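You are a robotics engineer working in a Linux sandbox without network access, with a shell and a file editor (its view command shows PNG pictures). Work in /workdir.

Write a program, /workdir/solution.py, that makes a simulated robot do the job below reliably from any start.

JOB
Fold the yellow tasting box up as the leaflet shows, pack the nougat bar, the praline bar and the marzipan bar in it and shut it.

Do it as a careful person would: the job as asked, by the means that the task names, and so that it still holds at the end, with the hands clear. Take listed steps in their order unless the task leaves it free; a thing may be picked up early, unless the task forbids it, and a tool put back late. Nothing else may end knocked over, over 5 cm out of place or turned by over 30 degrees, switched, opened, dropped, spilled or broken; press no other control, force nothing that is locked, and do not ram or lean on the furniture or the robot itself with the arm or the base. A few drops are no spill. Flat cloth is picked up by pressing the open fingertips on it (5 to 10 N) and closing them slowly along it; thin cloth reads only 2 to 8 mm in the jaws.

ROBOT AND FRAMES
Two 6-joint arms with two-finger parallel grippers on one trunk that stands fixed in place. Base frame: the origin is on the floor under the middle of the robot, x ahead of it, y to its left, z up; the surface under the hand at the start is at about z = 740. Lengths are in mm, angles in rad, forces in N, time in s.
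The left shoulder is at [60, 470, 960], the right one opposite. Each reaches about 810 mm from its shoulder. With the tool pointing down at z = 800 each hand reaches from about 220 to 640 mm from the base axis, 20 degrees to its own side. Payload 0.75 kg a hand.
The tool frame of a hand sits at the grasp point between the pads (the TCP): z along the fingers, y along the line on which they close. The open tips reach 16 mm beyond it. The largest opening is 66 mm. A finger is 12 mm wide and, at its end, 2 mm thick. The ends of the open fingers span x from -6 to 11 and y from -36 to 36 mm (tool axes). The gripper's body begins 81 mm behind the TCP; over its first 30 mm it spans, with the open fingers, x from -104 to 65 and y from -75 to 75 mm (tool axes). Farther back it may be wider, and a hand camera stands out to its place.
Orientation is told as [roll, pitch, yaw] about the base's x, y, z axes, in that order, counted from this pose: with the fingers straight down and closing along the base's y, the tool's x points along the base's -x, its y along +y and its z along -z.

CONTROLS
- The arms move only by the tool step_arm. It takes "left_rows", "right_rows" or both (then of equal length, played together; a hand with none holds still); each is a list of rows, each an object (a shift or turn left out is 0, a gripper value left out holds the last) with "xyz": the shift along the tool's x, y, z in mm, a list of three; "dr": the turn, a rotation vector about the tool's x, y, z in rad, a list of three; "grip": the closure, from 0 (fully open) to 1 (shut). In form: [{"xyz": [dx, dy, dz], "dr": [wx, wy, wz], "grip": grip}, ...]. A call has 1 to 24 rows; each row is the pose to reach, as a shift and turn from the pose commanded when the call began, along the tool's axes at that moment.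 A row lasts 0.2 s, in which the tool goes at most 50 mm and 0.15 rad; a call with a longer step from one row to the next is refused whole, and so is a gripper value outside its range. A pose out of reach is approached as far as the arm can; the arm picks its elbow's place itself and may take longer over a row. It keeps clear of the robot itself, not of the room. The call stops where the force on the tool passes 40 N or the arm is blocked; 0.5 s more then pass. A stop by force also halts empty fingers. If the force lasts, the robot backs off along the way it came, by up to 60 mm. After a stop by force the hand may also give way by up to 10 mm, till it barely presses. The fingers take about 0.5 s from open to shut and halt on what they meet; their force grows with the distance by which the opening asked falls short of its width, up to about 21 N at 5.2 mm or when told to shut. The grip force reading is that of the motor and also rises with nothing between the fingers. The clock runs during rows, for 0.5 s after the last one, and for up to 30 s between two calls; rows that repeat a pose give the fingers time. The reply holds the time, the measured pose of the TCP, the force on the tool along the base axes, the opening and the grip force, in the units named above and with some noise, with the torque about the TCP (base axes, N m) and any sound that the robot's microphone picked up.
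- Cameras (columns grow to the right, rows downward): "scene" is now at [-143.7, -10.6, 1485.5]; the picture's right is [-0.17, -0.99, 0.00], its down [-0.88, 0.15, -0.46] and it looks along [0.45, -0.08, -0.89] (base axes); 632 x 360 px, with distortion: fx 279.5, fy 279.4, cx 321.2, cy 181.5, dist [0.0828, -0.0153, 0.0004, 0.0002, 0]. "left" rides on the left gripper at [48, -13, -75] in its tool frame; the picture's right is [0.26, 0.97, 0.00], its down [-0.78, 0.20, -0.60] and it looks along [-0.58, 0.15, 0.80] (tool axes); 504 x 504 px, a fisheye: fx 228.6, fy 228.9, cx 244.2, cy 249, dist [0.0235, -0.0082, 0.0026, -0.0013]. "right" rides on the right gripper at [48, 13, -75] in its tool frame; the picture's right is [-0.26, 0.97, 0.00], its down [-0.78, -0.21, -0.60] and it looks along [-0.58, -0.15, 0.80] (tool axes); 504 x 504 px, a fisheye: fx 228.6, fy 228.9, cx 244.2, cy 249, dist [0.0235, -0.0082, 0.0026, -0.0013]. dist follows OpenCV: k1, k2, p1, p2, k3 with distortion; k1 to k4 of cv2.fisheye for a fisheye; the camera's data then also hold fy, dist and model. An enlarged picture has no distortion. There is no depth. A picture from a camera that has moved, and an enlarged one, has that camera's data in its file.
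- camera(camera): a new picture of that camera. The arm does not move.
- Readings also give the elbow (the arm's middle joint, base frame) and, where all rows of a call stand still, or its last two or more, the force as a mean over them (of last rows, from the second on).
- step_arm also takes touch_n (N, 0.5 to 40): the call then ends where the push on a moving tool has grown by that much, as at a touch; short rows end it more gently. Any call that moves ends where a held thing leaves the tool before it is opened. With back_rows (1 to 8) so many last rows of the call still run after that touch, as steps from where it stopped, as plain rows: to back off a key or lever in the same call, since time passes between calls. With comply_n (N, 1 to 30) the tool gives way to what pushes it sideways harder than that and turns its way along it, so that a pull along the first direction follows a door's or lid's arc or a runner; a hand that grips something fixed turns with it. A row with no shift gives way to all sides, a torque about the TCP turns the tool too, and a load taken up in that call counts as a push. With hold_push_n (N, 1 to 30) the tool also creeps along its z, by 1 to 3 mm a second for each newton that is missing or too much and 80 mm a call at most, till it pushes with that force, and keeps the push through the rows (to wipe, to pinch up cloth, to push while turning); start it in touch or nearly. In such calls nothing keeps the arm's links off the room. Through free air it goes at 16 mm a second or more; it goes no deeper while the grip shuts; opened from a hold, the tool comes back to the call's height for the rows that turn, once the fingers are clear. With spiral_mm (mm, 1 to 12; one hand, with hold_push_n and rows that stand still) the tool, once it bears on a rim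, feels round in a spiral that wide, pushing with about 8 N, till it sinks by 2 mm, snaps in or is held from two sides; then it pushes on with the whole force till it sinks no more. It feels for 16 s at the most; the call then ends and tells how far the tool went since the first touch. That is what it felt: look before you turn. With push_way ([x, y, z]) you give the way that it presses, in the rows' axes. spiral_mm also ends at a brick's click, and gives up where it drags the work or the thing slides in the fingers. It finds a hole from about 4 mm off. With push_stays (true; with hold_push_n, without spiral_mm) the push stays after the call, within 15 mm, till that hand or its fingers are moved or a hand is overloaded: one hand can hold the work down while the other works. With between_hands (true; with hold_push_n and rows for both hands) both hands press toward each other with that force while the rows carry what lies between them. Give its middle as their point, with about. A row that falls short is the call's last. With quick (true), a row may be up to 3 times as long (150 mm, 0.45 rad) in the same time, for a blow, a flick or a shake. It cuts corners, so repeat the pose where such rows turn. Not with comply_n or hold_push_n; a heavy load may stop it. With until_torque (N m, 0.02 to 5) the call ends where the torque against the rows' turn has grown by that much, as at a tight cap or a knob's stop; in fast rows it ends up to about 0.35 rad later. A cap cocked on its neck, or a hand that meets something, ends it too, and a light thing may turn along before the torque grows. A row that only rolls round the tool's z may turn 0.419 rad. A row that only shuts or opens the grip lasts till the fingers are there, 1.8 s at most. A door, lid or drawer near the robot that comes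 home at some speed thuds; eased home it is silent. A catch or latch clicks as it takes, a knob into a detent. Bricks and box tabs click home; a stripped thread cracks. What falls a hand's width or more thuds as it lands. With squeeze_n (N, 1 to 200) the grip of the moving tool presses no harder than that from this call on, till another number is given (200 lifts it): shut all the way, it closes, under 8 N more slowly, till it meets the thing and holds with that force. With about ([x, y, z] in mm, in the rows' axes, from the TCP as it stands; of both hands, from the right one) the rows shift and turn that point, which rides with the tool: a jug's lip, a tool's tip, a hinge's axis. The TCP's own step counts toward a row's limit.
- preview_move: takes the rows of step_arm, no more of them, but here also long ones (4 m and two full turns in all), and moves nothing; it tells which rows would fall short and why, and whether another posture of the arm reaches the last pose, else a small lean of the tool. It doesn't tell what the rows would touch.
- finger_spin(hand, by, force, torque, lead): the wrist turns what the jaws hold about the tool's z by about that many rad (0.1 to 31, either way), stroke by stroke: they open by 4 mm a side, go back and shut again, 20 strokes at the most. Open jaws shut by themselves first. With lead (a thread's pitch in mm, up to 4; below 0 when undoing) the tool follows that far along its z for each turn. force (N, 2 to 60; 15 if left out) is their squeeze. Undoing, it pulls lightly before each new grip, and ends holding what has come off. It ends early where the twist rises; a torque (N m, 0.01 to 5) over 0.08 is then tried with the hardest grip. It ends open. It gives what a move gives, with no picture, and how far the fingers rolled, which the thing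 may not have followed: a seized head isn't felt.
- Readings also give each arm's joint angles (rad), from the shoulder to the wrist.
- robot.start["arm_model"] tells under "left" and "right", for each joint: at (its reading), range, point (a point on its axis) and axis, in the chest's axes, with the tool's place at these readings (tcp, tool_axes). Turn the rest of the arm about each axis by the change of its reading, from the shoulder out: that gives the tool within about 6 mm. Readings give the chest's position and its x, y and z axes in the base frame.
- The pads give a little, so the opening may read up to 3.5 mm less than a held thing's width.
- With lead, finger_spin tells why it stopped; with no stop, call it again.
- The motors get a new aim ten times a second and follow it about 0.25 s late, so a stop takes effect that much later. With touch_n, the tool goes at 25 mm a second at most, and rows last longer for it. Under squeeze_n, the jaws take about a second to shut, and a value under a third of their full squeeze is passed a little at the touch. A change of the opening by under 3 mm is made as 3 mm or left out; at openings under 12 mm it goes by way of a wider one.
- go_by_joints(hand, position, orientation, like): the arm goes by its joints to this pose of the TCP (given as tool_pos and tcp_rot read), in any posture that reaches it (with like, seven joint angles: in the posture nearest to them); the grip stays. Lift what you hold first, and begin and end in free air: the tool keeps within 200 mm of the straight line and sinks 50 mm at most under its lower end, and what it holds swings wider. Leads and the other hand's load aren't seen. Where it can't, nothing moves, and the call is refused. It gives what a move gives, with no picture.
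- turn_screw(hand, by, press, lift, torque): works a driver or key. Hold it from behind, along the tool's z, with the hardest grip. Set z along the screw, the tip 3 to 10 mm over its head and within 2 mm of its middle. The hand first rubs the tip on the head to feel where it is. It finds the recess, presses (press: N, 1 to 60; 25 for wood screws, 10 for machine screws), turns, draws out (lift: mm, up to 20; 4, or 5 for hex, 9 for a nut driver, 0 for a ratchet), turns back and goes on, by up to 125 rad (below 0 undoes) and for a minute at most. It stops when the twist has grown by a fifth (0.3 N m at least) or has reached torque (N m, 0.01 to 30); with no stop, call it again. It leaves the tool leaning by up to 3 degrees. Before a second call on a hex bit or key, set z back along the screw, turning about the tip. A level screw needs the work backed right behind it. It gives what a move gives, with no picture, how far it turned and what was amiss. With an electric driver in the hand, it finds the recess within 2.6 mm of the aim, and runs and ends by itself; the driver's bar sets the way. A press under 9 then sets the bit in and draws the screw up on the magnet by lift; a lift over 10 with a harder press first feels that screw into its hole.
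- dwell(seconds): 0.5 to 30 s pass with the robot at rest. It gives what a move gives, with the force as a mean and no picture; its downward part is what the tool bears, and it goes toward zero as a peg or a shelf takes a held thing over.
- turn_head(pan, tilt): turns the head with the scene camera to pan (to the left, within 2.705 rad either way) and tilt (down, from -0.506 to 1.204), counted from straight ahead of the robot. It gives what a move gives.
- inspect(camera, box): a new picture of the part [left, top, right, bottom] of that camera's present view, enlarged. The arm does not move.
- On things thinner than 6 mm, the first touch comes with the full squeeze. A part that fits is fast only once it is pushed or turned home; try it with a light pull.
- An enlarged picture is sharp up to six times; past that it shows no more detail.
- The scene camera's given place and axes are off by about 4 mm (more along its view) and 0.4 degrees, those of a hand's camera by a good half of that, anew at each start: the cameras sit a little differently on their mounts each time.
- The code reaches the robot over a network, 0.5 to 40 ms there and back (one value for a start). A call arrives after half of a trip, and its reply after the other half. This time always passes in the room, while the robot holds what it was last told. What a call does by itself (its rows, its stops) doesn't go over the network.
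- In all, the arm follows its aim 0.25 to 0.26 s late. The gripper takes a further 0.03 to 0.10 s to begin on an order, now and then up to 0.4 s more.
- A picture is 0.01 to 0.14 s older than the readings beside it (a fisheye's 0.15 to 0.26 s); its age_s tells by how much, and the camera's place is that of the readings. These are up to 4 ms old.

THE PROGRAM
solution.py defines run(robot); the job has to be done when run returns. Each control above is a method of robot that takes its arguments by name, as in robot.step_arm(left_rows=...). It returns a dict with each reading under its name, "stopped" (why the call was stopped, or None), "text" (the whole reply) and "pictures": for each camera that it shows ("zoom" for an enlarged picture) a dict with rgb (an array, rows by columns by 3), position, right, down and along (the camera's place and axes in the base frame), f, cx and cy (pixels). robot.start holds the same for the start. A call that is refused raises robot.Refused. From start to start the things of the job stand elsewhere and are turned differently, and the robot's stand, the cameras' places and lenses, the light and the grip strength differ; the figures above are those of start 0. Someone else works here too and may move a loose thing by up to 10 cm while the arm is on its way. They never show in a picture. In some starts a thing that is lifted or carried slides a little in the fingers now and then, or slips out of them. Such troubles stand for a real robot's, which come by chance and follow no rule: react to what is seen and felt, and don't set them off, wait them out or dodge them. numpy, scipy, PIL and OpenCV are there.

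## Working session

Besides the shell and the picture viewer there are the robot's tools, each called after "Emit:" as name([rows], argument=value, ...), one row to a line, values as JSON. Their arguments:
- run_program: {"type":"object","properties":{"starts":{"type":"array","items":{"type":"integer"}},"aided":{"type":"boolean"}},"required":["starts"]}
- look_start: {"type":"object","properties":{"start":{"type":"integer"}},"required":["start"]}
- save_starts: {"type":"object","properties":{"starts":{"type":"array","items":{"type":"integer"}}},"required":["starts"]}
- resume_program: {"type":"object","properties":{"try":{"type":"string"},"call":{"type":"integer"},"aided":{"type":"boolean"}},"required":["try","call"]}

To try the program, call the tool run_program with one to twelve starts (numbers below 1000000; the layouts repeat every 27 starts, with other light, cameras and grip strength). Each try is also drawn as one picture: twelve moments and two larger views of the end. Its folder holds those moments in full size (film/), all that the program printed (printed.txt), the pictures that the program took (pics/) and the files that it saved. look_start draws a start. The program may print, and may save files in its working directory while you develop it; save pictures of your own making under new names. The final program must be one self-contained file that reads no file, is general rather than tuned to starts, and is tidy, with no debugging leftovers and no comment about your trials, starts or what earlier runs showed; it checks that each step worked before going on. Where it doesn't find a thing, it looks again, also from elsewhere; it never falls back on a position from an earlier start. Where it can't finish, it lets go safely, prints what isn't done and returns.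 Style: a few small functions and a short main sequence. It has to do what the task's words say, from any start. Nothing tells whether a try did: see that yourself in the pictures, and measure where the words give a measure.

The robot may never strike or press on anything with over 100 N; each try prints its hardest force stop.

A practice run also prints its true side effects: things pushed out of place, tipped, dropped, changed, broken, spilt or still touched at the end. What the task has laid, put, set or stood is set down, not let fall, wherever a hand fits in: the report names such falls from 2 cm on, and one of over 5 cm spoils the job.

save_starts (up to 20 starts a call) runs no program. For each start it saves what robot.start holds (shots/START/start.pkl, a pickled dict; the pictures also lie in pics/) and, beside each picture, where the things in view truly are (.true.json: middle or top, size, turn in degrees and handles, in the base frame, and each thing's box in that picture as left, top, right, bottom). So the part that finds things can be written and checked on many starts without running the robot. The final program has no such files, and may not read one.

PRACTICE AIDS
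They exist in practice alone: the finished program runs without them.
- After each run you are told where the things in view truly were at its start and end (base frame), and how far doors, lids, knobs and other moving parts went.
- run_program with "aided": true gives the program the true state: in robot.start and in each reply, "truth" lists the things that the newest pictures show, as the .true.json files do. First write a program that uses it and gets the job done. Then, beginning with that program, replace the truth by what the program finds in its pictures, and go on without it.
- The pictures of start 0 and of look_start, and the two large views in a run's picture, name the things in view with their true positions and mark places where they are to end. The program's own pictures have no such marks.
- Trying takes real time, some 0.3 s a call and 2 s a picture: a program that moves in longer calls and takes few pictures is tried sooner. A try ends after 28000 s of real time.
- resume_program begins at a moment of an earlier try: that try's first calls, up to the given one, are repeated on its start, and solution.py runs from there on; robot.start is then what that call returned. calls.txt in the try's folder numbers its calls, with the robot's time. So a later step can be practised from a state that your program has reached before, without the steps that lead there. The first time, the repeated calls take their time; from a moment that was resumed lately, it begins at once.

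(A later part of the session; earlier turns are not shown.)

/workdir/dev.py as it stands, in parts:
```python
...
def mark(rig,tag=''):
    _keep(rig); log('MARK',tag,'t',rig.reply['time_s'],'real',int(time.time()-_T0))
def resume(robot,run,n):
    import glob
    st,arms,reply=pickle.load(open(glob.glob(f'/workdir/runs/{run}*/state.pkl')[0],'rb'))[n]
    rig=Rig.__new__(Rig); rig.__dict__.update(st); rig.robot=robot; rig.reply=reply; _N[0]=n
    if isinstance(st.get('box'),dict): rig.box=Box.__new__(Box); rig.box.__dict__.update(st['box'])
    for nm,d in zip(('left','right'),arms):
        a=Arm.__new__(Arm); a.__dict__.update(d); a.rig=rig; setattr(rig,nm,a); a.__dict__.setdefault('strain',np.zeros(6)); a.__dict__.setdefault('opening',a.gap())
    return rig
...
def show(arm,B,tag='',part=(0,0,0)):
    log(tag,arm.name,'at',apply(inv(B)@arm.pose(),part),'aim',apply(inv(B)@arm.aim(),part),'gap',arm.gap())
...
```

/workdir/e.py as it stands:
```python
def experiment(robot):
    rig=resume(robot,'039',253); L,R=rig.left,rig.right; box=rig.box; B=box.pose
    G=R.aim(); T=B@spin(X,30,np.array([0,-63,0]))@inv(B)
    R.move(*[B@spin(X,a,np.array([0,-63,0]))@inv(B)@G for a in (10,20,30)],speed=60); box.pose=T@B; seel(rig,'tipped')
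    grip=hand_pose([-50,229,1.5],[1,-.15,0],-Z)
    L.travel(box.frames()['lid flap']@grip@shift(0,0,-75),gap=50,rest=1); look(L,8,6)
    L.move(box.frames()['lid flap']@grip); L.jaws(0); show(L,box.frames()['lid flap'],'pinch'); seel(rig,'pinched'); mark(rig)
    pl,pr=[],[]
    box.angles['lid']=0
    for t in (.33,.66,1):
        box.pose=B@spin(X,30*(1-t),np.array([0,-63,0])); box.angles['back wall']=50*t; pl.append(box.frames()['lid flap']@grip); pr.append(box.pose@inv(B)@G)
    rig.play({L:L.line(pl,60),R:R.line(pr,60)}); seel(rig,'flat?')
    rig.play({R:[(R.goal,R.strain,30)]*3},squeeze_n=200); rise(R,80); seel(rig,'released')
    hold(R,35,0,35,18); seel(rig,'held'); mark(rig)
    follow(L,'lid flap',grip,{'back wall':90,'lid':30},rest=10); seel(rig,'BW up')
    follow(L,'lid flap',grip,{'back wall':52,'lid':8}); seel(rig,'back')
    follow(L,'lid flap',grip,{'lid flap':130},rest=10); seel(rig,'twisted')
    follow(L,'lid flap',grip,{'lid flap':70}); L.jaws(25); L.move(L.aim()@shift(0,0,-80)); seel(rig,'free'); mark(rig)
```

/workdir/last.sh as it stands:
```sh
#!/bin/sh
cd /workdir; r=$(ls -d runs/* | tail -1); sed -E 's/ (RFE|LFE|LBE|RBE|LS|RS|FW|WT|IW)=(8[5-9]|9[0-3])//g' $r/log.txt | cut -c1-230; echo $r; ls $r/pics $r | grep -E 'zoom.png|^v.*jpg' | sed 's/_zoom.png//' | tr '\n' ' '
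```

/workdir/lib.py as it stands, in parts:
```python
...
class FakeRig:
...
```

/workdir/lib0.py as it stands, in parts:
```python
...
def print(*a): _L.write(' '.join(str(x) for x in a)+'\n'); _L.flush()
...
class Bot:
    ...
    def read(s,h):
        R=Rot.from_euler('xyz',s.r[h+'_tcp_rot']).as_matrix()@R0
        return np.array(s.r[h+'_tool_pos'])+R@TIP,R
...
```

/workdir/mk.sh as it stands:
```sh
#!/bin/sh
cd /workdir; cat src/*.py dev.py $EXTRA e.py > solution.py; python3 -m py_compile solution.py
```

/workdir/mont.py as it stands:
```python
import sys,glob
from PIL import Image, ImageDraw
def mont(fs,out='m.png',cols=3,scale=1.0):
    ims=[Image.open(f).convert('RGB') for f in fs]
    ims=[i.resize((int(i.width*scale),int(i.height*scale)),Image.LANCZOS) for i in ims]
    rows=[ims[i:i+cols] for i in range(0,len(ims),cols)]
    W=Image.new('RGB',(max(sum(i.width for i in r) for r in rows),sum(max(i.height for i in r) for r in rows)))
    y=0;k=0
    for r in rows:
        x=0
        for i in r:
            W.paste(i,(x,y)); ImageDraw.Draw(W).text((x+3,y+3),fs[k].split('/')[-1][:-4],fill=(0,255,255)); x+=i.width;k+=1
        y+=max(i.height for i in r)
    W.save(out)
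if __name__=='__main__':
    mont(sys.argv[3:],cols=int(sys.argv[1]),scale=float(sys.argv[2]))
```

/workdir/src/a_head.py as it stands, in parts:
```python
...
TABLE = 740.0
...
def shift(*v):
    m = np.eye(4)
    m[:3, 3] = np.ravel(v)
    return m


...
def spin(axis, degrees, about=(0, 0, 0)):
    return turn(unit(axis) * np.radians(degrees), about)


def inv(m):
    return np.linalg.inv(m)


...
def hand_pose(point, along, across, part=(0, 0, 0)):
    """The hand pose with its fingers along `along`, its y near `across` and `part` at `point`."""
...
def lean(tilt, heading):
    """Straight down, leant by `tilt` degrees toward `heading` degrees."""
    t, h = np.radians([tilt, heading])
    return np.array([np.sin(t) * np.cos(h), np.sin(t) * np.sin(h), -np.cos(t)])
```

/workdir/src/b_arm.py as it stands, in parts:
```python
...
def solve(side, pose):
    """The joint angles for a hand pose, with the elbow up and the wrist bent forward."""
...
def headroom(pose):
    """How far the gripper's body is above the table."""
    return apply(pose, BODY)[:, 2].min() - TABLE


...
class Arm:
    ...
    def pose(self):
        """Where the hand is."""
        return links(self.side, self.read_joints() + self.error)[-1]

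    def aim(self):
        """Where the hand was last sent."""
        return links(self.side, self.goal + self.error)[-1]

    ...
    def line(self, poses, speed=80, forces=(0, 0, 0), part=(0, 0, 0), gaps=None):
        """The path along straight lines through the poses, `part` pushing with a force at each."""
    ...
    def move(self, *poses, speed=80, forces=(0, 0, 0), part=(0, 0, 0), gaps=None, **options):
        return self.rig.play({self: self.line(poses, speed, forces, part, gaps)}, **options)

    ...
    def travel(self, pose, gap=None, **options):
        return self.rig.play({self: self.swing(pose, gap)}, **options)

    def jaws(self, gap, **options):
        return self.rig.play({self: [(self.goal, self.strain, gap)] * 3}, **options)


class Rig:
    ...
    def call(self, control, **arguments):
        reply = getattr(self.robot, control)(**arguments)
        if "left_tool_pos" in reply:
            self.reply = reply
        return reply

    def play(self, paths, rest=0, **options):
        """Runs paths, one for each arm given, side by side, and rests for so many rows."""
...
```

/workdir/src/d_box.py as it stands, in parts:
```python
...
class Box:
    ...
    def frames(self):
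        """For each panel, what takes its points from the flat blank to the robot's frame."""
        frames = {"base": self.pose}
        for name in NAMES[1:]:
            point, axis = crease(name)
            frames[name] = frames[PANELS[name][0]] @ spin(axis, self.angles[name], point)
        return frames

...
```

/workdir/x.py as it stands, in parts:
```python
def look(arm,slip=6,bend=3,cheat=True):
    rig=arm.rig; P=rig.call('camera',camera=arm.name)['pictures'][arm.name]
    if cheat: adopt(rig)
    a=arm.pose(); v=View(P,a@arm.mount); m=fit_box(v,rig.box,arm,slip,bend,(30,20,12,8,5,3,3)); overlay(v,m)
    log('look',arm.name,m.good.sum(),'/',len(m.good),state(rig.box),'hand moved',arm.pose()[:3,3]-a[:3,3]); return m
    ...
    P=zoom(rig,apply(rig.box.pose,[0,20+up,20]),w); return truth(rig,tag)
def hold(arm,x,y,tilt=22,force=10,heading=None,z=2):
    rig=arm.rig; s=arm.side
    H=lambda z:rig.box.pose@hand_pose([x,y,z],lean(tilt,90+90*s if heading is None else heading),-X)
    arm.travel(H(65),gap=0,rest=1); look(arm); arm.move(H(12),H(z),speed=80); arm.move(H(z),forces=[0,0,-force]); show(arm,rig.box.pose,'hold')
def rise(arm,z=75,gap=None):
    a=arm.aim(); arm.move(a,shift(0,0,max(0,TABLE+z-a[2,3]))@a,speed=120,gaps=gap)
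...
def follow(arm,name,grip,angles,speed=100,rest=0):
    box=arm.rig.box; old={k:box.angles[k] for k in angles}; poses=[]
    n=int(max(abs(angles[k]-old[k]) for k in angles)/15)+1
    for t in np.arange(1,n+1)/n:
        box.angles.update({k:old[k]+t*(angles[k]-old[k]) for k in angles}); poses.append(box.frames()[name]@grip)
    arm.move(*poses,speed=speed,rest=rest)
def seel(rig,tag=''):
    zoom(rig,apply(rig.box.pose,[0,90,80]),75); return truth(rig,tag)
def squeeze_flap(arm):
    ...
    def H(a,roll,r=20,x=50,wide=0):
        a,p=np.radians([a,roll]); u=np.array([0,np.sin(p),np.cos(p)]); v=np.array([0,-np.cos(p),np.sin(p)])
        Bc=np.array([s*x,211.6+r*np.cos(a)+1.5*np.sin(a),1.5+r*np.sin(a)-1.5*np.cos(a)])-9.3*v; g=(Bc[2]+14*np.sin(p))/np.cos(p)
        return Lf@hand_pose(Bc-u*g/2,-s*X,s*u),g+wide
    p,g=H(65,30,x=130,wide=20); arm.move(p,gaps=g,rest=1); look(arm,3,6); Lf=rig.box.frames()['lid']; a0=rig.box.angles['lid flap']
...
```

```bash
cd /workdir && python3 - <<'E'
s=open('e.py').read()
s=s.replace("G=R.aim(); T=B@spin(X,30,np.array([0,-63,0]))@inv(B)","G=R.aim(); U=lambda t:B@shift(0,0,30*t)@spin(X,22*t,np.array([0,-63,0]))")
s=s.replace("R.move(*[B@spin(X,a,np.array([0,-63,0]))@inv(B)@G for a in (10,20,30)],speed=60); box.pose=T@B;","R.move(U(1)@inv(B)@G,speed=60); box.pose=U(1);")
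s=s.replace("box.pose=B@spin(X,30*(1-t),np.array([0,-63,0]));","box.pose=U(1-t);")
open('e.py','w').write(s)
E
EXTRA="x.py" ./mk.sh
```

```text
(no output)
```

Emit:
resume_program(try="039_start9", call=253, aided=true)

```text
start 9: the program ran to its end; ended at 490 s after 4 calls; force stops 0; side effects: tasting front is still touched; tasting inner is still touched; picture: runs/041_start9/film.png
truly, at the start (base frame, mm): yellow tasting box middle [389.0, -120.0, 741.0], turned -88.0 degrees; nougat bar middle [434.0, -333.0, 750.0], turned 38.0 degrees; yellow tasting box inside top [391.0, -120.0, 743.0], turned -88.0 degrees; praline bar middle [618.0, -309.0, 750.0], turned 114.0 degrees; marzipan bar middle [544.0, 343.0, 750.0], turned -80.0 degrees; yellow tasting box left front ear middle [305.0, -23.0, 741.0], turned to 0.0 degrees (shut 90.0, open 0.0); yellow tasting box right side middle [393.0, -220.0, 741.0], turned to 0.0 degrees (shut 90.0, open 0.0); yellow tasting box left side middle [386.0, -20.0, 741.0], turned to 0.0 degrees (shut 90.0, open 0.0); yellow tasting box right back ear middle [472.0, -217.0, 741.0], turned to 0.0 degrees (shut 90.0, open 0.0); yellow tasting box right front ear middle [312.0, -222.0, 741.0], turned to 0.0 degrees (shut 90.0, open 0.0); yellow tasting box wall top middle [287.0, -123.0, 741.0], turned to -0.0 degrees (shut 90.0, open 0.0); yellow tasting box front wall middle [309.0, -123.0, 741.0], turned to -0.0 degrees (shut 90.0, open 0.0); yellow tasting box inner wall middle [266.0, -124.0, 741.0], turned to -0.0 degrees (shut 90.0, open 0.0); yellow tasting box right lid wing middle [550.0, -205.0, 741.0], turned to 0.0 degrees (shut 90.0, open 0.0); yellow tasting box left back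 ear middle [465.0, -17.0, 741.0], turned to 0.0 degrees (shut 90.0, open 0.0); yellow tasting box back wall middle [470.0, -117.0, 741.0], turned to -0.0 degrees (shut 90.0, open 0.0)
truly, at the end (base frame, mm): yellow tasting box middle [357.0, 23.0, 806.0], turned -90.0 degrees; nougat bar middle [434.0, -333.0, 750.0], turned 38.0 degrees; yellow tasting box inside top [358.0, 23.0, 808.0], turned -90.0 degrees; praline bar middle [618.0, -309.0, 750.0], turned 114.0 degrees; marzipan bar middle [544.0, 343.0, 750.0], turned -80.0 degrees; yellow tasting box right front ear middle [296.0, -36.0, 804.0], turned to 89.5 degrees (shut 90.0, open 0.0); yellow tasting box front wall middle [293.0, 23.0, 802.0], turned to 89.3 degrees (shut 90.0, open 0.0); yellow tasting box inner wall middle [299.0, 23.0, 804.0], turned to 93.3 degrees (shut 90.0, open 0.0); yellow tasting box wall top middle [289.0, 23.0, 820.0], turned to 87.4 degrees (shut 90.0, open 0.0); yellow tasting box right side middle [351.0, -59.0, 824.0], turned to 88.7 degrees (shut 90.0, open 0.0); yellow tasting box left lid wing middle [505.0, 114.0, 860.0], turned to 1.3 degrees (shut 90.0, open 0.0); yellow tasting box right back ear middle [406.0, -37.0, 844.0], turned to 87.7 degrees (shut 90.0, open 0.0); yellow tasting box lid flap middle [569.0, 24.0, 884.0], turned to 0.0 degrees (shut 90.0, open 0.0); yellow tasting box left side middle [350.0, 105.0, 822.0], turned to 88.7 degrees (shut 90.0, open 0.0); yellow tasting box back wall middle [432.0, 23.0, 834.0], turned to -0.2 degrees (shut 90.0, open 0.0); yellow tasting box lid middle [503.0, 24.0, 860.0], turned to 0.2 degrees (shut 90.0, open 0.0)
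truly, parts that move: yellow tasting box left front ear turns from 90 (shut) to 0 (open) degrees: 0 at the start, 0 to 0 on the way, 0 at the end; yellow tasting box right side turns from 90 (shut) to 0 (open) degrees: 0 at the start, 0 to 88.7 on the way, 88.7 at the end; yellow tasting box left side turns from 90 (shut) to 0 (open) degrees: 0 at the start, 0 to 88.7 on the way, 88.7 at the end; yellow tasting box right back ear turns from 90 (shut) to 0 (open) degrees: 0 at the start, 0 to 87.8 on the way, 87.7 at the end; yellow tasting box right front ear turns from 90 (shut) to 0 (open) degrees: 0 at the start, 0 to 89.5 on the way, 89.5 at the end; yellow tasting box wall top turns from 90 (shut) to 0 (open) degrees: -0 at the start, -0 to 87.4 on the way, 87.4 at the end; yellow tasting box front wall turns from 90 (shut) to 0 (open) degrees: -0 at the start, -0 to 90 on the way, 89.3 at the end; yellow tasting box inner wall turns from 90 (shut) to 0 (open) degrees: -0 at the start, -0 to 93.4 on the way, 93.3 at the end
```

```bash
cd /workdir && ./last.sh
```

```text
#255   TRUE tipped 357,23,-90 tilt 20
#257   TRUE  357,23,-90 tilt 20
#257 look left 33 / 41 359,19,-91 hand moved [1.5 1.5 3.2]
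#257 EXC [('experiment', 706), ('move', 226), ('play', 254), ('commands', 215)] Trouble('the left hand cannot reach there')
runs/041_start9
v257.jpg 301 
```

```bash
cd /workdir && cat > t.py <<'E'
from lib import *
np.set_printoptions(precision=3,suppress=True,linewidth=200)
r=FakeRig('041',257); L=r.left; print(L.error,L.goal,r.right.error,r.box.pose[:3,3],r.box.angles)
for ln in(-.15,0,.15):
  P=r.box.frames()['lid flap']@hand_pose([-50,229,1.5],[1,ln,0],-Z); print(P[:3,3],solve(-1,P),solve(-1,P)-L.error)
E
python3 t.py; python3 mont.py 2 1 runs/041_start9/v257.jpg runs/041_start9/pics/301_zoom.png
```

```text
[-0.004 -0.007  0.007  0.005 -0.035 -0.053] [ 0.207  1.165  0.852  1.541  1.531 -0.764] [-0.005  0.    -0.006  0.009  0.003  0.013] [359.849  20.648 793.6  ] {'base': 0.0, 'front wall': np.float64(90.57139502453566), 'wall top': np.float64(87.40346583528793), 'inner wall': np.float64(93.3), 'back wall': np.float64(-0.8385342782363367), 'lid': np.float64(0.1385249655002731), 'lid flap': np.float64(0.2786361502059476), 'right side': np.float64(87.96593065756123), 'right front ear': np.float64(89.5), 'right back ear': np.float64(87.191837763824), 'right lid wing': np.float64(0.38779288504926457), 'left side': np.float64(90.27969861053157), 'left front ear': np.float64(90.0), 'left back ear': np.float64(86.4), 'left lid wing': np.float64(1.3)}
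[572.719  69.14  878.867] [ 0.332  1.215  0.754  1.593  1.378 -0.768] [ 0.337  1.222  0.747  1.588  1.413 -0.715]
[572.719  69.14  878.867] [ 0.345  1.111  1.02   1.755  1.286 -0.963] [ 0.349  1.118  1.013  1.75   1.322 -0.91 ]
[572.719  69.14  878.867] [ 0.367  1.048  1.207  1.945  1.229 -1.136] [ 0.371  1.055  1.2    1.939  1.264 -1.083]
```

View /workdir/m.png

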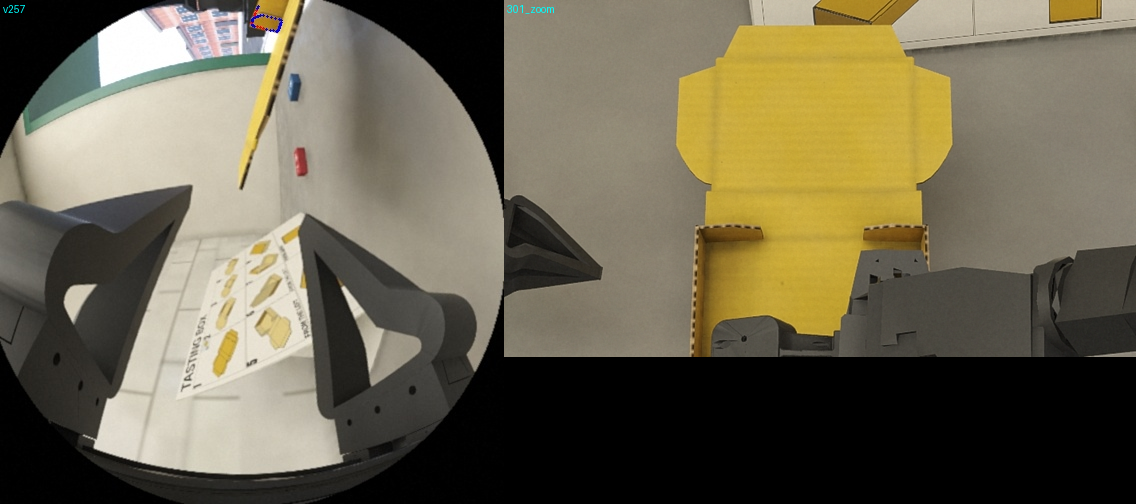

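```bash
cd /workdir && python3 - <<'E'
s=open('e.py').read()
s=s.replace("22*t","29*t").replace("[1,-.15,0],-Z)","[1,0,0],Z)")
s=s.replace("L.travel(box.frames()['lid flap']@grip@shift(0,0,-75),gap=50,rest=1); look(L,8,6)","L.travel(box.frames()['lid flap']@shift(-70,0,30)@grip,gap=50,rest=1); look(L,8,6); L.move(box.frames()['lid flap']@shift(-70,0,0)@grip)")
open('e.py','w').write(s)
s=open('x.py').read()
s=s.replace("-s*X,s*u),g+wide","-s*X,-s*u),g+wide")
open('x.py','w').write(s)
E
EXTRA="x.py" ./mk.sh
```

```text
(no output)
```

Emit:
resume_program(try="039_start9", call=253, aided=true)

```text
start 9: the program ran to its end; ended at 529 s after 30 calls; force stops 0; side effects: tasting is still touched; tasting right side is still touched; picture: runs/042_start9/film.png
truly, at the start (base frame, mm): yellow tasting box middle [389.0, -120.0, 741.0], turned -88.0 degrees; nougat bar middle [434.0, -333.0, 750.0], turned 38.0 degrees; yellow tasting box inside top [391.0, -120.0, 743.0], turned -88.0 degrees; praline bar middle [618.0, -309.0, 750.0], turned 114.0 degrees; marzipan bar middle [544.0, 343.0, 750.0], turned -80.0 degrees; yellow tasting box left front ear middle [305.0, -23.0, 741.0], turned to 0.0 degrees (shut 90.0, open 0.0); yellow tasting box right side middle [393.0, -220.0, 741.0], turned to 0.0 degrees (shut 90.0, open 0.0); yellow tasting box left side middle [386.0, -20.0, 741.0], turned to 0.0 degrees (shut 90.0, open 0.0); yellow tasting box right back ear middle [472.0, -217.0, 741.0], turned to 0.0 degrees (shut 90.0, open 0.0); yellow tasting box right front ear middle [312.0, -222.0, 741.0], turned to 0.0 degrees (shut 90.0, open 0.0); yellow tasting box wall top middle [287.0, -123.0, 741.0], turned to -0.0 degrees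 (shut 90.0, open 0.0); yellow tasting box front wall middle [309.0, -123.0, 741.0], turned to -0.0 degrees (shut 90.0, open 0.0); yellow tasting box inner wall middle [266.0, -124.0, 741.0], turned to -0.0 degrees (shut 90.0, open 0.0); yellow tasting box right lid wing middle [550.0, -205.0, 741.0], turned to 0.0 degrees (shut 90.0, open 0.0); yellow tasting box left back ear middle [465.0, -17.0, 741.0], turned to 0.0 degrees (shut 90.0, open 0.0); yellow tasting box back wall middle [470.0, -117.0, 741.0], turned to -0.0 degrees (shut 90.0, open 0.0)
truly, at the end (base frame, mm): yellow tasting box middle [342.0, 4.0, 741.0], turned -85.0 degrees; nougat bar middle [434.0, -333.0, 750.0], turned 38.0 degrees; yellow tasting box inside top [344.0, 4.0, 743.0], turned -85.0 degrees; praline bar middle [618.0, -309.0, 750.0], turned 114.0 degrees; marzipan bar middle [544.0, 343.0, 750.0], turned -80.0 degrees; yellow tasting box right side middle [349.0, -78.0, 760.0], turned to 88.0 degrees (shut 90.0, open 0.0); yellow tasting box right back ear middle [407.0, -52.0, 760.0], turned to 87.6 degrees (shut 90.0, open 0.0); yellow tasting box right front ear middle [289.0, -60.0, 761.0], turned to 89.8 degrees (shut 90.0, open 0.0); yellow tasting box back wall middle [422.0, 11.0, 747.0], turned to 16.6 degrees (shut 90.0, open 0.0); yellow tasting box inner wall middle [288.0, -1.0, 761.0], turned to 93.5 degrees (shut 90.0, open 0.0); yellow tasting box wall top middle [284.0, -1.0, 779.0], turned to 85.3 degrees (shut 90.0, open 0.0); yellow tasting box front wall middle [281.0, -1.0, 760.0], turned to 89.2 degrees (shut 90.0, open 0.0); yellow tasting box left back ear middle [397.0, 69.0, 760.0], turned to 86.3 degrees (shut 90.0, open 0.0); yellow tasting box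 left lid wing middle [480.0, 106.0, 786.0], turned to -13.5 degrees (shut 90.0, open 0.0); yellow tasting box left side middle [336.0, 86.0, 760.0], turned to 88.7 degrees (shut 90.0, open 0.0); yellow tasting box lid middle [483.0, 16.0, 787.0], turned to 21.9 degrees (shut 90.0, open 0.0)
truly, parts that move: yellow tasting box left front ear turns from 90 (shut) to 0 (open) degrees: 0 at the start, 0 to 0 on the way, 0 at the end; yellow tasting box right side turns from 90 (shut) to 0 (open) degrees: 0 at the start, 0 to 88.7 on the way, 88 at the end; yellow tasting box left side turns from 90 (shut) to 0 (open) degrees: 0 at the start, 0 to 88.7 on the way, 88.7 at the end; yellow tasting box right back ear turns from 90 (shut) to 0 (open) degrees: 0 at the start, 0 to 87.8 on the way, 87.6 at the end; yellow tasting box right front ear turns from 90 (shut) to 0 (open) degrees: 0 at the start, 0 to 89.8 on the way, 89.8 at the end; yellow tasting box wall top turns from 90 (shut) to 0 (open) degrees: -0 at the start, -0 to 87.4 on the way, 85.3 at the end; yellow tasting box front wall turns from 90 (shut) to 0 (open) degrees: -0 at the start, -0 to 90.4 on the way, 89.2 at the end; yellow tasting box inner wall turns from 90 (shut) to 0 (open) degrees: -0 at the start, -0 to 93.5 on the way, 93.5 at the end
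```

```bash
cd /workdir && ./last.sh
```

```text
#255   TRUE tipped 353,23,-90 tilt 27
#258   TRUE  353,23,-90 tilt 27
#258 look left 140 / 193 353,17,-89 RBE=83 hand moved [3.  3.  6.1]
#261 pinch left at [-48.4 226.9   2.5] aim [-50.  229.    1.5] gap 2.2
#262   TRUE pinched 353,23,-90 tilt 27
#262 MARK  t 498.6 real 38
#264   TRUE flat? 363,24,-89 tilt 4 lid=14 BW=30
#267   TRUE released 351,23,-90 tilt 12 flap=5 lid=9 IW=94 BW=22
#269   TRUE  350,23,-90 tilt 12 flap=5 lid=9 BW=22 IW=94
#269 look right 52 / 371 361,18,-87 IW=94 BW=24 lid=11 flap=5 hand moved [  3.3  -8.  -13.2]
#271 hold right at [44.3  1.3 -3.7] aim [35. -0.  2.] gap 0.0
#272   TRUE held 342,14,-88 tilt 4 flap=2 BW=34 lid=10 IW=94
#272 MARK  t 508.8 real 57
#274   TRUE BW up 315,7,-68 tilt 2 flap=46 LLW=-22 BW=36 IW=94 lid=51 RLW=-42
#276   TRUE back 340,2,-81 tilt 1 flap=10 BW=35 LLW=-9 IW=94 lid=19
#279   TRUE twisted 347,3,-88 LLW=-30 flap=111 BW=22 IW=94 lid=44
#283   TRUE free 342,4,-85 BW=17 IW=94 LLW=-14 lid=22 RLW=-22
#283 MARK  t 528.8 real 104
runs/042_start9
v258.jpg v269.jpg 301 308 310 313 319 321 323 326 330 
```

```bash
cd /workdir && python3 mont.py 3 0.7 runs/042_start9/pics/{308,310,313,319,321,323,326,330}_zoom.png runs/042_start9/v258.jpg
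```

```text
(no output)
```

View /workdir/m.png

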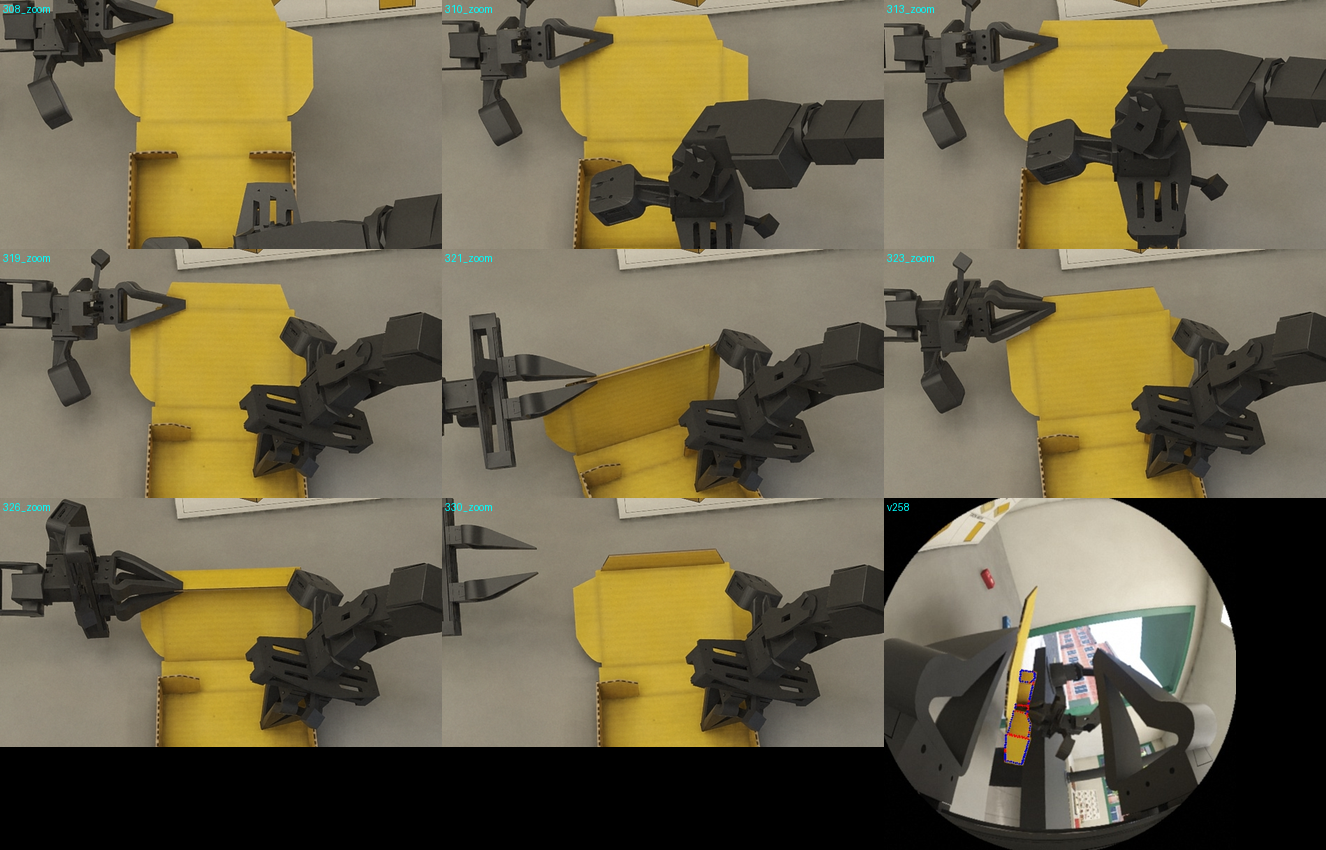

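```bash
cd /workdir && python3 - <<'E'
s=open('x.py').read()
s=s.replace("def hold(arm,x,y,tilt=22,force=10,heading=None,z=2):","def hold(arm,x,y,tilt=22,force=10,heading=None,z=2,across=-X):").replace("if heading is None else heading),-X)","if heading is None else heading),across)")
s+='''
def bend_wing(arm,top=110):
    rig=arm.rig; s=arm.side; box=rig.box; name=arm.name+' lid wing'
    grip=hand_pose([s*95,178,1.5],[-s,-.7,0],s*Z)
    arm.travel(box.frames()[name]@shift(0,0,25)@grip@shift(0,0,-70),gap=44,rest=1); look(arm,4,6)
    arm.move(box.frames()[name]@grip@shift(0,0,-45),box.frames()[name]@grip); arm.jaws(0); show(arm,box.frames()[name],'pinch'); seel(rig,'pinched')
    follow(arm,name,grip,{name:top},rest=10); seel(rig,'twisted')
    follow(arm,name,grip,{name:60}); arm.jaws(25); arm.move(arm.aim()@shift(0,0,-45)); seel(rig,'free')
def squeeze_wing(arm,top=155):
    rig=arm.rig; s=arm.side; box=rig.box; name=arm.name+' lid wing'
    def H(x,g,z=0): return box.frames()['lid']@hand_pose([s*x,165,g/2+z],[-s,-.3,0],s*Z)
    arm.travel(H(150,30,15),gap=30,rest=1); look(arm,4,6)
    for steps in ([(115,30,-10),(90,28,-8)],[(76,24,-1)],[(62,21,0)],[(50,17,0),(42,13,0)]):
        arm.move(*[H(*p) for p in steps],gaps=[p[1] for p in steps],speed=60,rest=2); show(arm,box.frames()['lid'],'sq'); seel(rig)
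    rig.call('dwell',seconds=5); arm.move(H(60,26,-2),H(130,30,-4),gaps=[26,30]); seel(rig,'free')
'''
open('x.py','w').write(s)
s=open('e.py').read()
s=s.replace("hand_pose([-50,229,1.5],[1,0,0],Z)","hand_pose([-49,231,1.5],[1,-.15,0],Z)").replace("hold(R,35,0,35,18)","hold(R,30,0,35,18,heading=165,across=X)")
s+="    squeeze_flap(L); mark(rig); bend_wing(L); mark(rig); squeeze_wing(L); mark(rig)\n"
open('e.py','w').write(s)
E
EXTRA="x.py" ./mk.sh; cat > t.py <<'E'
from lib import *
np.set_printoptions(precision=2,suppress=True,linewidth=200)
B=shift(360,10,TABLE)@spin(Z,-90)
for ac in (X,-X):
  print(solve(1,B@hand_pose([30,0,2],lean(35,165),ac)), solve(-1,B@hand_pose([-30,0,2],lean(35,15),ac)))
E
python3 t.py
```

```text
[0.9  0.69 1.78 1.17 0.25 2.89] [0.87 0.66 1.85 1.32 0.26 2.72]
[ 0.88  0.7   1.76  1.13  0.26 -0.22] [ 0.85  0.67  1.83  1.27  0.27 -0.38]
```

Emit:
resume_program(try="039_start9", call=253, aided=true)

```text
start 9: the program ran to its end; ended at 508 s after 16 calls; force stops 0; side effects: tasting lid is still touched; tasting flap is still touched; picture: runs/043_start9/film.png
truly, at the start (base frame, mm): yellow tasting box middle [389.0, -120.0, 741.0], turned -88.0 degrees; nougat bar middle [434.0, -333.0, 750.0], turned 38.0 degrees; yellow tasting box inside top [391.0, -120.0, 743.0], turned -88.0 degrees; praline bar middle [618.0, -309.0, 750.0], turned 114.0 degrees; marzipan bar middle [544.0, 343.0, 750.0], turned -80.0 degrees; yellow tasting box left front ear middle [305.0, -23.0, 741.0], turned to 0.0 degrees (shut 90.0, open 0.0); yellow tasting box right side middle [393.0, -220.0, 741.0], turned to 0.0 degrees (shut 90.0, open 0.0); yellow tasting box left side middle [386.0, -20.0, 741.0], turned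 to 0.0 degrees (shut 90.0, open 0.0); yellow tasting box right back ear middle [472.0, -217.0, 741.0], turned to 0.0 degrees (shut 90.0, open 0.0); yellow tasting box right front ear middle [312.0, -222.0, 741.0], turned to 0.0 degrees (shut 90.0, open 0.0); yellow tasting box wall top middle [287.0, -123.0, 741.0], turned to -0.0 degrees (shut 90.0, open 0.0); yellow tasting box front wall middle [309.0, -123.0, 741.0], turned to -0.0 degrees (shut 90.0, open 0.0); yellow tasting box inner wall middle [266.0, -124.0, 741.0], turned to -0.0 degrees (shut 90.0, open 0.0); yellow tasting box right lid wing middle [550.0, -205.0, 741.0], turned to 0.0 degrees (shut 90.0, open 0.0); yellow tasting box left back ear middle [465.0, -17.0, 741.0], turned to 0.0 degrees (shut 90.0, open 0.0); yellow tasting box back wall middle [470.0, -117.0, 741.0], turned to -0.0 degrees (shut 90.0, open 0.0)
truly, at the end (base frame, mm): yellow tasting box middle [348.0, 26.0, 756.0], turned -90.0 degrees; nougat bar middle [434.0, -333.0, 750.0], turned 38.0 degrees; yellow tasting box inside top [349.0, 26.0, 758.0], turned -90.0 degrees; praline bar middle [618.0, -309.0, 750.0], turned 114.0 degrees; marzipan bar middle [544.0, 343.0, 750.0], turned -80.0 degrees; yellow tasting box right back ear middle [401.0, -34.0, 788.0], turned to 87.6 degrees (shut 90.0, open 0.0); yellow tasting box right side middle [344.0, -55.0, 775.0], turned to 88.7 degrees (shut 90.0, open 0.0); yellow tasting box lid flap middle [534.0, 27.0, 875.0], turned to 6.6 degrees (shut 90.0, open 0.0); yellow tasting box left lid wing middle [484.0, 117.0, 828.0], turned to 1.3 degrees (shut 90.0, open 0.0); yellow tasting box lid middle [482.0, 26.0, 827.0], turned to 7.2 degrees (shut 90.0, open 0.0); yellow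 tasting box back wall middle [424.0, 26.0, 780.0], turned to 21.0 degrees (shut 90.0, open 0.0); yellow tasting box wall top middle [283.0, 27.0, 779.0], turned to 85.3 degrees (shut 90.0, open 0.0); yellow tasting box inner wall middle [290.0, 27.0, 763.0], turned to 93.5 degrees (shut 90.0, open 0.0); yellow tasting box front wall middle [284.0, 27.0, 760.0], turned to 89.2 degrees (shut 90.0, open 0.0); yellow tasting box left back ear middle [402.0, 87.0, 787.0], turned to 86.3 degrees (shut 90.0, open 0.0); yellow tasting box right lid wing middle [483.0, -64.0, 830.0], turned to 0.3 degrees (shut 90.0, open 0.0)
truly, parts that move: yellow tasting box left front ear turns from 90 (shut) to 0 (open) degrees: 0 at the start, 0 to 0 on the way, 0 at the end; yellow tasting box right side turns from 90 (shut) to 0 (open) degrees: 0 at the start, 0 to 88.7 on the way, 88.7 at the end; yellow tasting box left side turns from 90 (shut) to 0 (open) degrees: 0 at the start, 0 to 88.7 on the way, 88.7 at the end; yellow tasting box right back ear turns from 90 (shut) to 0 (open) degrees: 0 at the start, 0 to 87.8 on the way, 87.6 at the end; yellow tasting box right front ear turns from 90 (shut) to 0 (open) degrees: 0 at the start, 0 to 89.8 on the way, 89.4 at the end; yellow tasting box wall top turns from 90 (shut) to 0 (open) degrees: -0 at the start, -0 to 87.4 on the way, 85.3 at the end; yellow tasting box front wall turns from 90 (shut) to 0 (open) degrees: -0 at the start, -0 to 90.5 on the way, 89.2 at the end; yellow tasting box inner wall turns from 90 (shut) to 0 (open) degrees: -0 at the start, -0 to 93.5 on the way, 93.5 at the end
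```

```bash
cd /workdir && ./last.sh
```

```text
#255   TRUE tipped 353,23,-90 tilt 27
#258   TRUE  353,23,-90 tilt 27
#258 look left 130 / 195 354,16,-90 RBE=84 hand moved [3.3 3.7 5.8]
#261 pinch left at [-47.1 228.2   1.7] aim [-49.  231.    1.5] gap 1.8
#262   TRUE pinched 353,23,-90 tilt 27
#262 MARK  t 498.8 real 37
#264   TRUE flat? 363,26,-89 tilt 4 lid=14 BW=31
#267   TRUE released 353,25,-90 tilt 10 flap=5 lid=7 IW=94 BW=25
#269   TRUE  348,26,-90 tilt 13 flap=7 lid=7 BW=21 IW=94
#269 look right 57 / 380 371,24,-88 IW=94 BW=21 lid=7 flap=7 hand moved [-10.4  -4.7 -11.8]
#269 EXC [('experiment', 728), ('hold', 588), ('move', 226), ('play', 254), ('commands', 215)] Trouble('the right hand cannot reach there')
runs/043_start9
v258.jpg v269.jpg 301 308 310 313 
```

```bash
cd /workdir && cat >> x.py <<'E'
def grab_side(arm,y=0,tilt=25):
    rig=arm.rig; s=arm.side; grip=hand_pose([s*81.5,y,7],lean(tilt,90),-X)
    arm.travel(rig.box.pose@grip@shift(0,0,-70),gap=36,rest=1); look(arm)
    arm.move(rig.box.pose@grip,speed=60); arm.jaws(0); show(arm,rig.box.pose,'side'); return grip
E
cat > e.py <<'E'
def experiment(robot):
    rig=resume(robot,'039',253); L,R=rig.left,rig.right; box=rig.box
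    rig.play({R:[(R.goal,R.strain,30)]*3},squeeze_n=200); rise(R,80); G=grab_side(R); B=box.pose; mark(rig)
    U=lambda t:B@spin(X,33*t,np.array([0,-63,0]))
    R.move(U(.5)@G,U(1)@G,speed=60); box.pose=U(1); seel(rig,'tipped')
    grip=hand_pose([-49,231,1.5],[1,-.1,0],Z)
    L.travel(box.frames()['lid flap']@shift(-70,0,40)@grip,gap=50,rest=1); look(L,8,6); L.move(box.frames()['lid flap']@shift(-70,0,0)@grip)
    L.move(box.frames()['lid flap']@grip); L.jaws(0); show(L,box.frames()['lid flap'],'pinch'); seel(rig,'pinched'); mark(rig)
    pl,pr=[],[]
    box.angles['lid']=0
    for t in (.33,.66,1):
        box.pose=U(1-t); box.angles['back wall']=50*t; pl.append(box.frames()['lid flap']@grip); pr.append(box.pose@G)
    rig.play({L:L.line(pl,60),R:R.line(pr,60)}); seel(rig,'flat?')
    R.move(R.aim(),forces=[0,0,-12]); show(R,B,'pressed'); seel(rig,'held'); mark(rig)
    follow(L,'lid flap',grip,{'back wall':90,'lid':15},rest=10); show(L,box.frames()['lid flap']); seel(rig,'BW up')
    follow(L,'lid flap',grip,{'back wall':52,'lid':8}); seel(rig,'back')
    follow(L,'lid flap',grip,{'lid flap':130},rest=10); show(L,box.frames()['lid flap']); seel(rig,'twisted')
    follow(L,'lid flap',grip,{'lid flap':70}); L.jaws(25); L.move(L.aim()@shift(0,0,-80)); seel(rig,'free'); mark(rig)
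    squeeze_flap(L); mark(rig); bend_wing(L); mark(rig); squeeze_wing(L); mark(rig)
E
EXTRA="x.py" ./mk.sh; cat > t.py <<'E'
from lib import *
np.set_printoptions(precision=2,suppress=True,linewidth=200)
B=shift(360,10,TABLE)@spin(Z,-90)
for s in(1,-1):
 for a in (0,16,33):
  P=B@spin(X,a,np.array([0,-63,0]))@hand_pose([s*81.5,0,7],lean(25,90),-X); print(solve(s,P),headroom(P))
E
python3 t.py
```

```text
[ 1.08  0.69  1.66 -0.63  0.68  1.56] 62.365368605375124
[ 1.2   0.67  1.76 -1.11  0.75  2.06] 51.34218771067731
[ 1.31  0.72  1.82 -1.43  0.98  2.43] 35.29670500085467
[ 1.06  0.65  1.74 -0.67  0.64  1.58] 62.365368605375124
[ 1.18  0.63  1.85 -1.16  0.72  2.12] 51.34218771067731
[ 1.3   0.69  1.91 -1.47  0.96  2.49] 35.29670500085467
```

Emit:
resume_program(try="039_start9", call=253, aided=true)

```text
start 9: the program ran to its end; ended at 533 s after 31 calls; force stops 0; side effects: tasting right side is still touched; picture: runs/044_start9/film.png
truly, at the start (base frame, mm): yellow tasting box middle [389.0, -120.0, 741.0], turned -88.0 degrees; nougat bar middle [434.0, -333.0, 750.0], turned 38.0 degrees; yellow tasting box inside top [391.0, -120.0, 743.0], turned -88.0 degrees; praline bar middle [618.0, -309.0, 750.0], turned 114.0 degrees; marzipan bar middle [544.0, 343.0, 750.0], turned -80.0 degrees; yellow tasting box left front ear middle [305.0, -23.0, 741.0], turned to 0.0 degrees (shut 90.0, open 0.0); yellow tasting box right side middle [393.0, -220.0, 741.0], turned to 0.0 degrees (shut 90.0, open 0.0); yellow tasting box left side middle [386.0, -20.0, 741.0], turned to 0.0 degrees (shut 90.0, open 0.0); yellow tasting box right back ear middle [472.0, -217.0, 741.0], turned to 0.0 degrees (shut 90.0, open 0.0); yellow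 tasting box right front ear middle [312.0, -222.0, 741.0], turned to 0.0 degrees (shut 90.0, open 0.0); yellow tasting box wall top middle [287.0, -123.0, 741.0], turned to -0.0 degrees (shut 90.0, open 0.0); yellow tasting box front wall middle [309.0, -123.0, 741.0], turned to -0.0 degrees (shut 90.0, open 0.0); yellow tasting box inner wall middle [266.0, -124.0, 741.0], turned to -0.0 degrees (shut 90.0, open 0.0); yellow tasting box right lid wing middle [550.0, -205.0, 741.0], turned to 0.0 degrees (shut 90.0, open 0.0); yellow tasting box left back ear middle [465.0, -17.0, 741.0], turned to 0.0 degrees (shut 90.0, open 0.0); yellow tasting box back wall middle [470.0, -117.0, 741.0], turned to -0.0 degrees (shut 90.0, open 0.0)
truly, at the end (base frame, mm): yellow tasting box middle [371.0, 28.0, 746.0], turned -91.0 degrees; nougat bar middle [434.0, -333.0, 750.0], turned 38.0 degrees; yellow tasting box inside top [373.0, 28.0, 748.0], turned -91.0 degrees; praline bar middle [618.0, -309.0, 750.0], turned 114.0 degrees; marzipan bar middle [544.0, 343.0, 750.0], turned -80.0 degrees; yellow tasting box right side middle [370.0, -54.0, 760.0], turned to 89.8 degrees (shut 90.0, open 0.0); yellow tasting box right front ear middle [312.0, -31.0, 761.0], turned to 89.5 degrees (shut 90.0, open 0.0); yellow tasting box right back ear middle [429.0, -34.0, 761.0], turned to 87.7 degrees (shut 90.0, open 0.0); yellow tasting box inner wall middle [316.0, 28.0, 766.0], turned to 93.5 degrees (shut 90.0, open 0.0); yellow tasting box wall top middle [312.0, 27.0, 784.0], turned to 85.4 degrees (shut 90.0, open 0.0); yellow tasting box front wall middle [309.0, 28.0, 765.0], turned to 89.2 degrees (shut 90.0, open 0.0); yellow tasting box back wall middle [451.0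, 27.0, 747.0], turned to 1.1 degrees (shut 90.0, open 0.0); yellow tasting box left lid wing middle [530.0, 116.0, 754.0], turned to 1.4 degrees (shut 90.0, open 0.0); yellow tasting box left back ear middle [431.0, 87.0, 769.0], turned to 86.3 degrees (shut 90.0, open 0.0); yellow tasting box right lid wing middle [527.0, -64.0, 743.0], turned to 0.3 degrees (shut 90.0, open 0.0); yellow tasting box left side middle [372.0, 109.0, 770.0], turned to 88.7 degrees (shut 90.0, open 0.0)
truly, parts that move: yellow tasting box left front ear turns from 90 (shut) to 0 (open) degrees: 0 at the start, 0 to 0 on the way, 0 at the end; yellow tasting box right side turns from 90 (shut) to 0 (open) degrees: 0 at the start, 0 to 89.9 on the way, 89.8 at the end; yellow tasting box left side turns from 90 (shut) to 0 (open) degrees: 0 at the start, 0 to 88.7 on the way, 88.7 at the end; yellow tasting box right back ear turns from 90 (shut) to 0 (open) degrees: 0 at the start, 0 to 87.8 on the way, 87.7 at the end; yellow tasting box right front ear turns from 90 (shut) to 0 (open) degrees: 0 at the start, 0 to 89.5 on the way, 89.5 at the end; yellow tasting box wall top turns from 90 (shut) to 0 (open) degrees: -0 at the start, -0 to 87.4 on the way, 85.4 at the end; yellow tasting box front wall turns from 90 (shut) to 0 (open) degrees: -0 at the start, -0 to 90 on the way, 89.2 at the end; yellow tasting box inner wall turns from 90 (shut) to 0 (open) degrees: -0 at the start, -0 to 93.5 on the way, 93.5 at the end
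```

```bash
cd /workdir && ./last.sh
```

```text
#257   TRUE  367,22,-90
#257 look right 143 / 374 366,21,-90 hand moved [-1.9 -1.6 -1. ]
#259 side right at [82.4  2.6  7. ] aim [81.5 -0.   7. ] gap 1.8
#259 MARK  t 496.5 real 21
#261   TRUE tipped 358,17,-91 tilt 8
#263   TRUE  358,17,-91 tilt 8 IW=94
#263 look left 64 / 341 361,20,-90 IW=94 BW=-4 hand moved [-4.6 -3.4  3.1]
#266 pinch left at [-46.5 231.3   0. ] aim [-49.  231.    1.5] gap 0.0
#267   TRUE pinched 357,18,-91 tilt 8 IW=94
#267 MARK  t 507.8 real 43
#269   TRUE flat? 371,30,-90 IW=94
#270 pressed right at [74.4  7.  23.8] aim [81.5  0.   7. ] gap 2.0
#271   TRUE held 371,29,-90 tilt 4 IW=94
#271 MARK  t 510.5 real 50
#272  left at [-47.9 234.8   0.8] aim [-49.  231.    1.5] gap 0.0
#273   TRUE BW up 371,29,-90 tilt 4 IW=94
#275   TRUE back 371,29,-90 tilt 4 IW=94
#277  left at [-45.3 232.   -1.4] aim [-49.  231.    1.5] gap 0.0
#278   TRUE twisted 371,29,-91 tilt 4 IW=94
#282   TRUE free 371,29,-91 tilt 3 IW=94
#282 MARK  t 529.6 real 88
#284   TRUE  371,28,-91 tilt 3 IW=94
#284 look left 183 / 504 366,21,-90 IW=97 flap=57 RS=100 RLW=-9 LLW=6 hand moved [-0.8  1.8 -6.3]
#284 EXC [('experiment', 737), ('squeeze_flap', 698), ('move', 226), ('play', 254), ('commands', 215)] Trouble('the left hand cannot reach there')
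runs/044_start9
v257.jpg v263.jpg v284.jpg 307 314 316 318 320 322 325 329 
```

```bash
cd /workdir && python3 mont.py 3 0.7 runs/044_start9/pics/{307,316,318}_zoom.png runs/044_start9/v257.jpg runs/044_start9/v263.jpg runs/044_start9/pics/329_zoom.png
```

```text
(no output)
```

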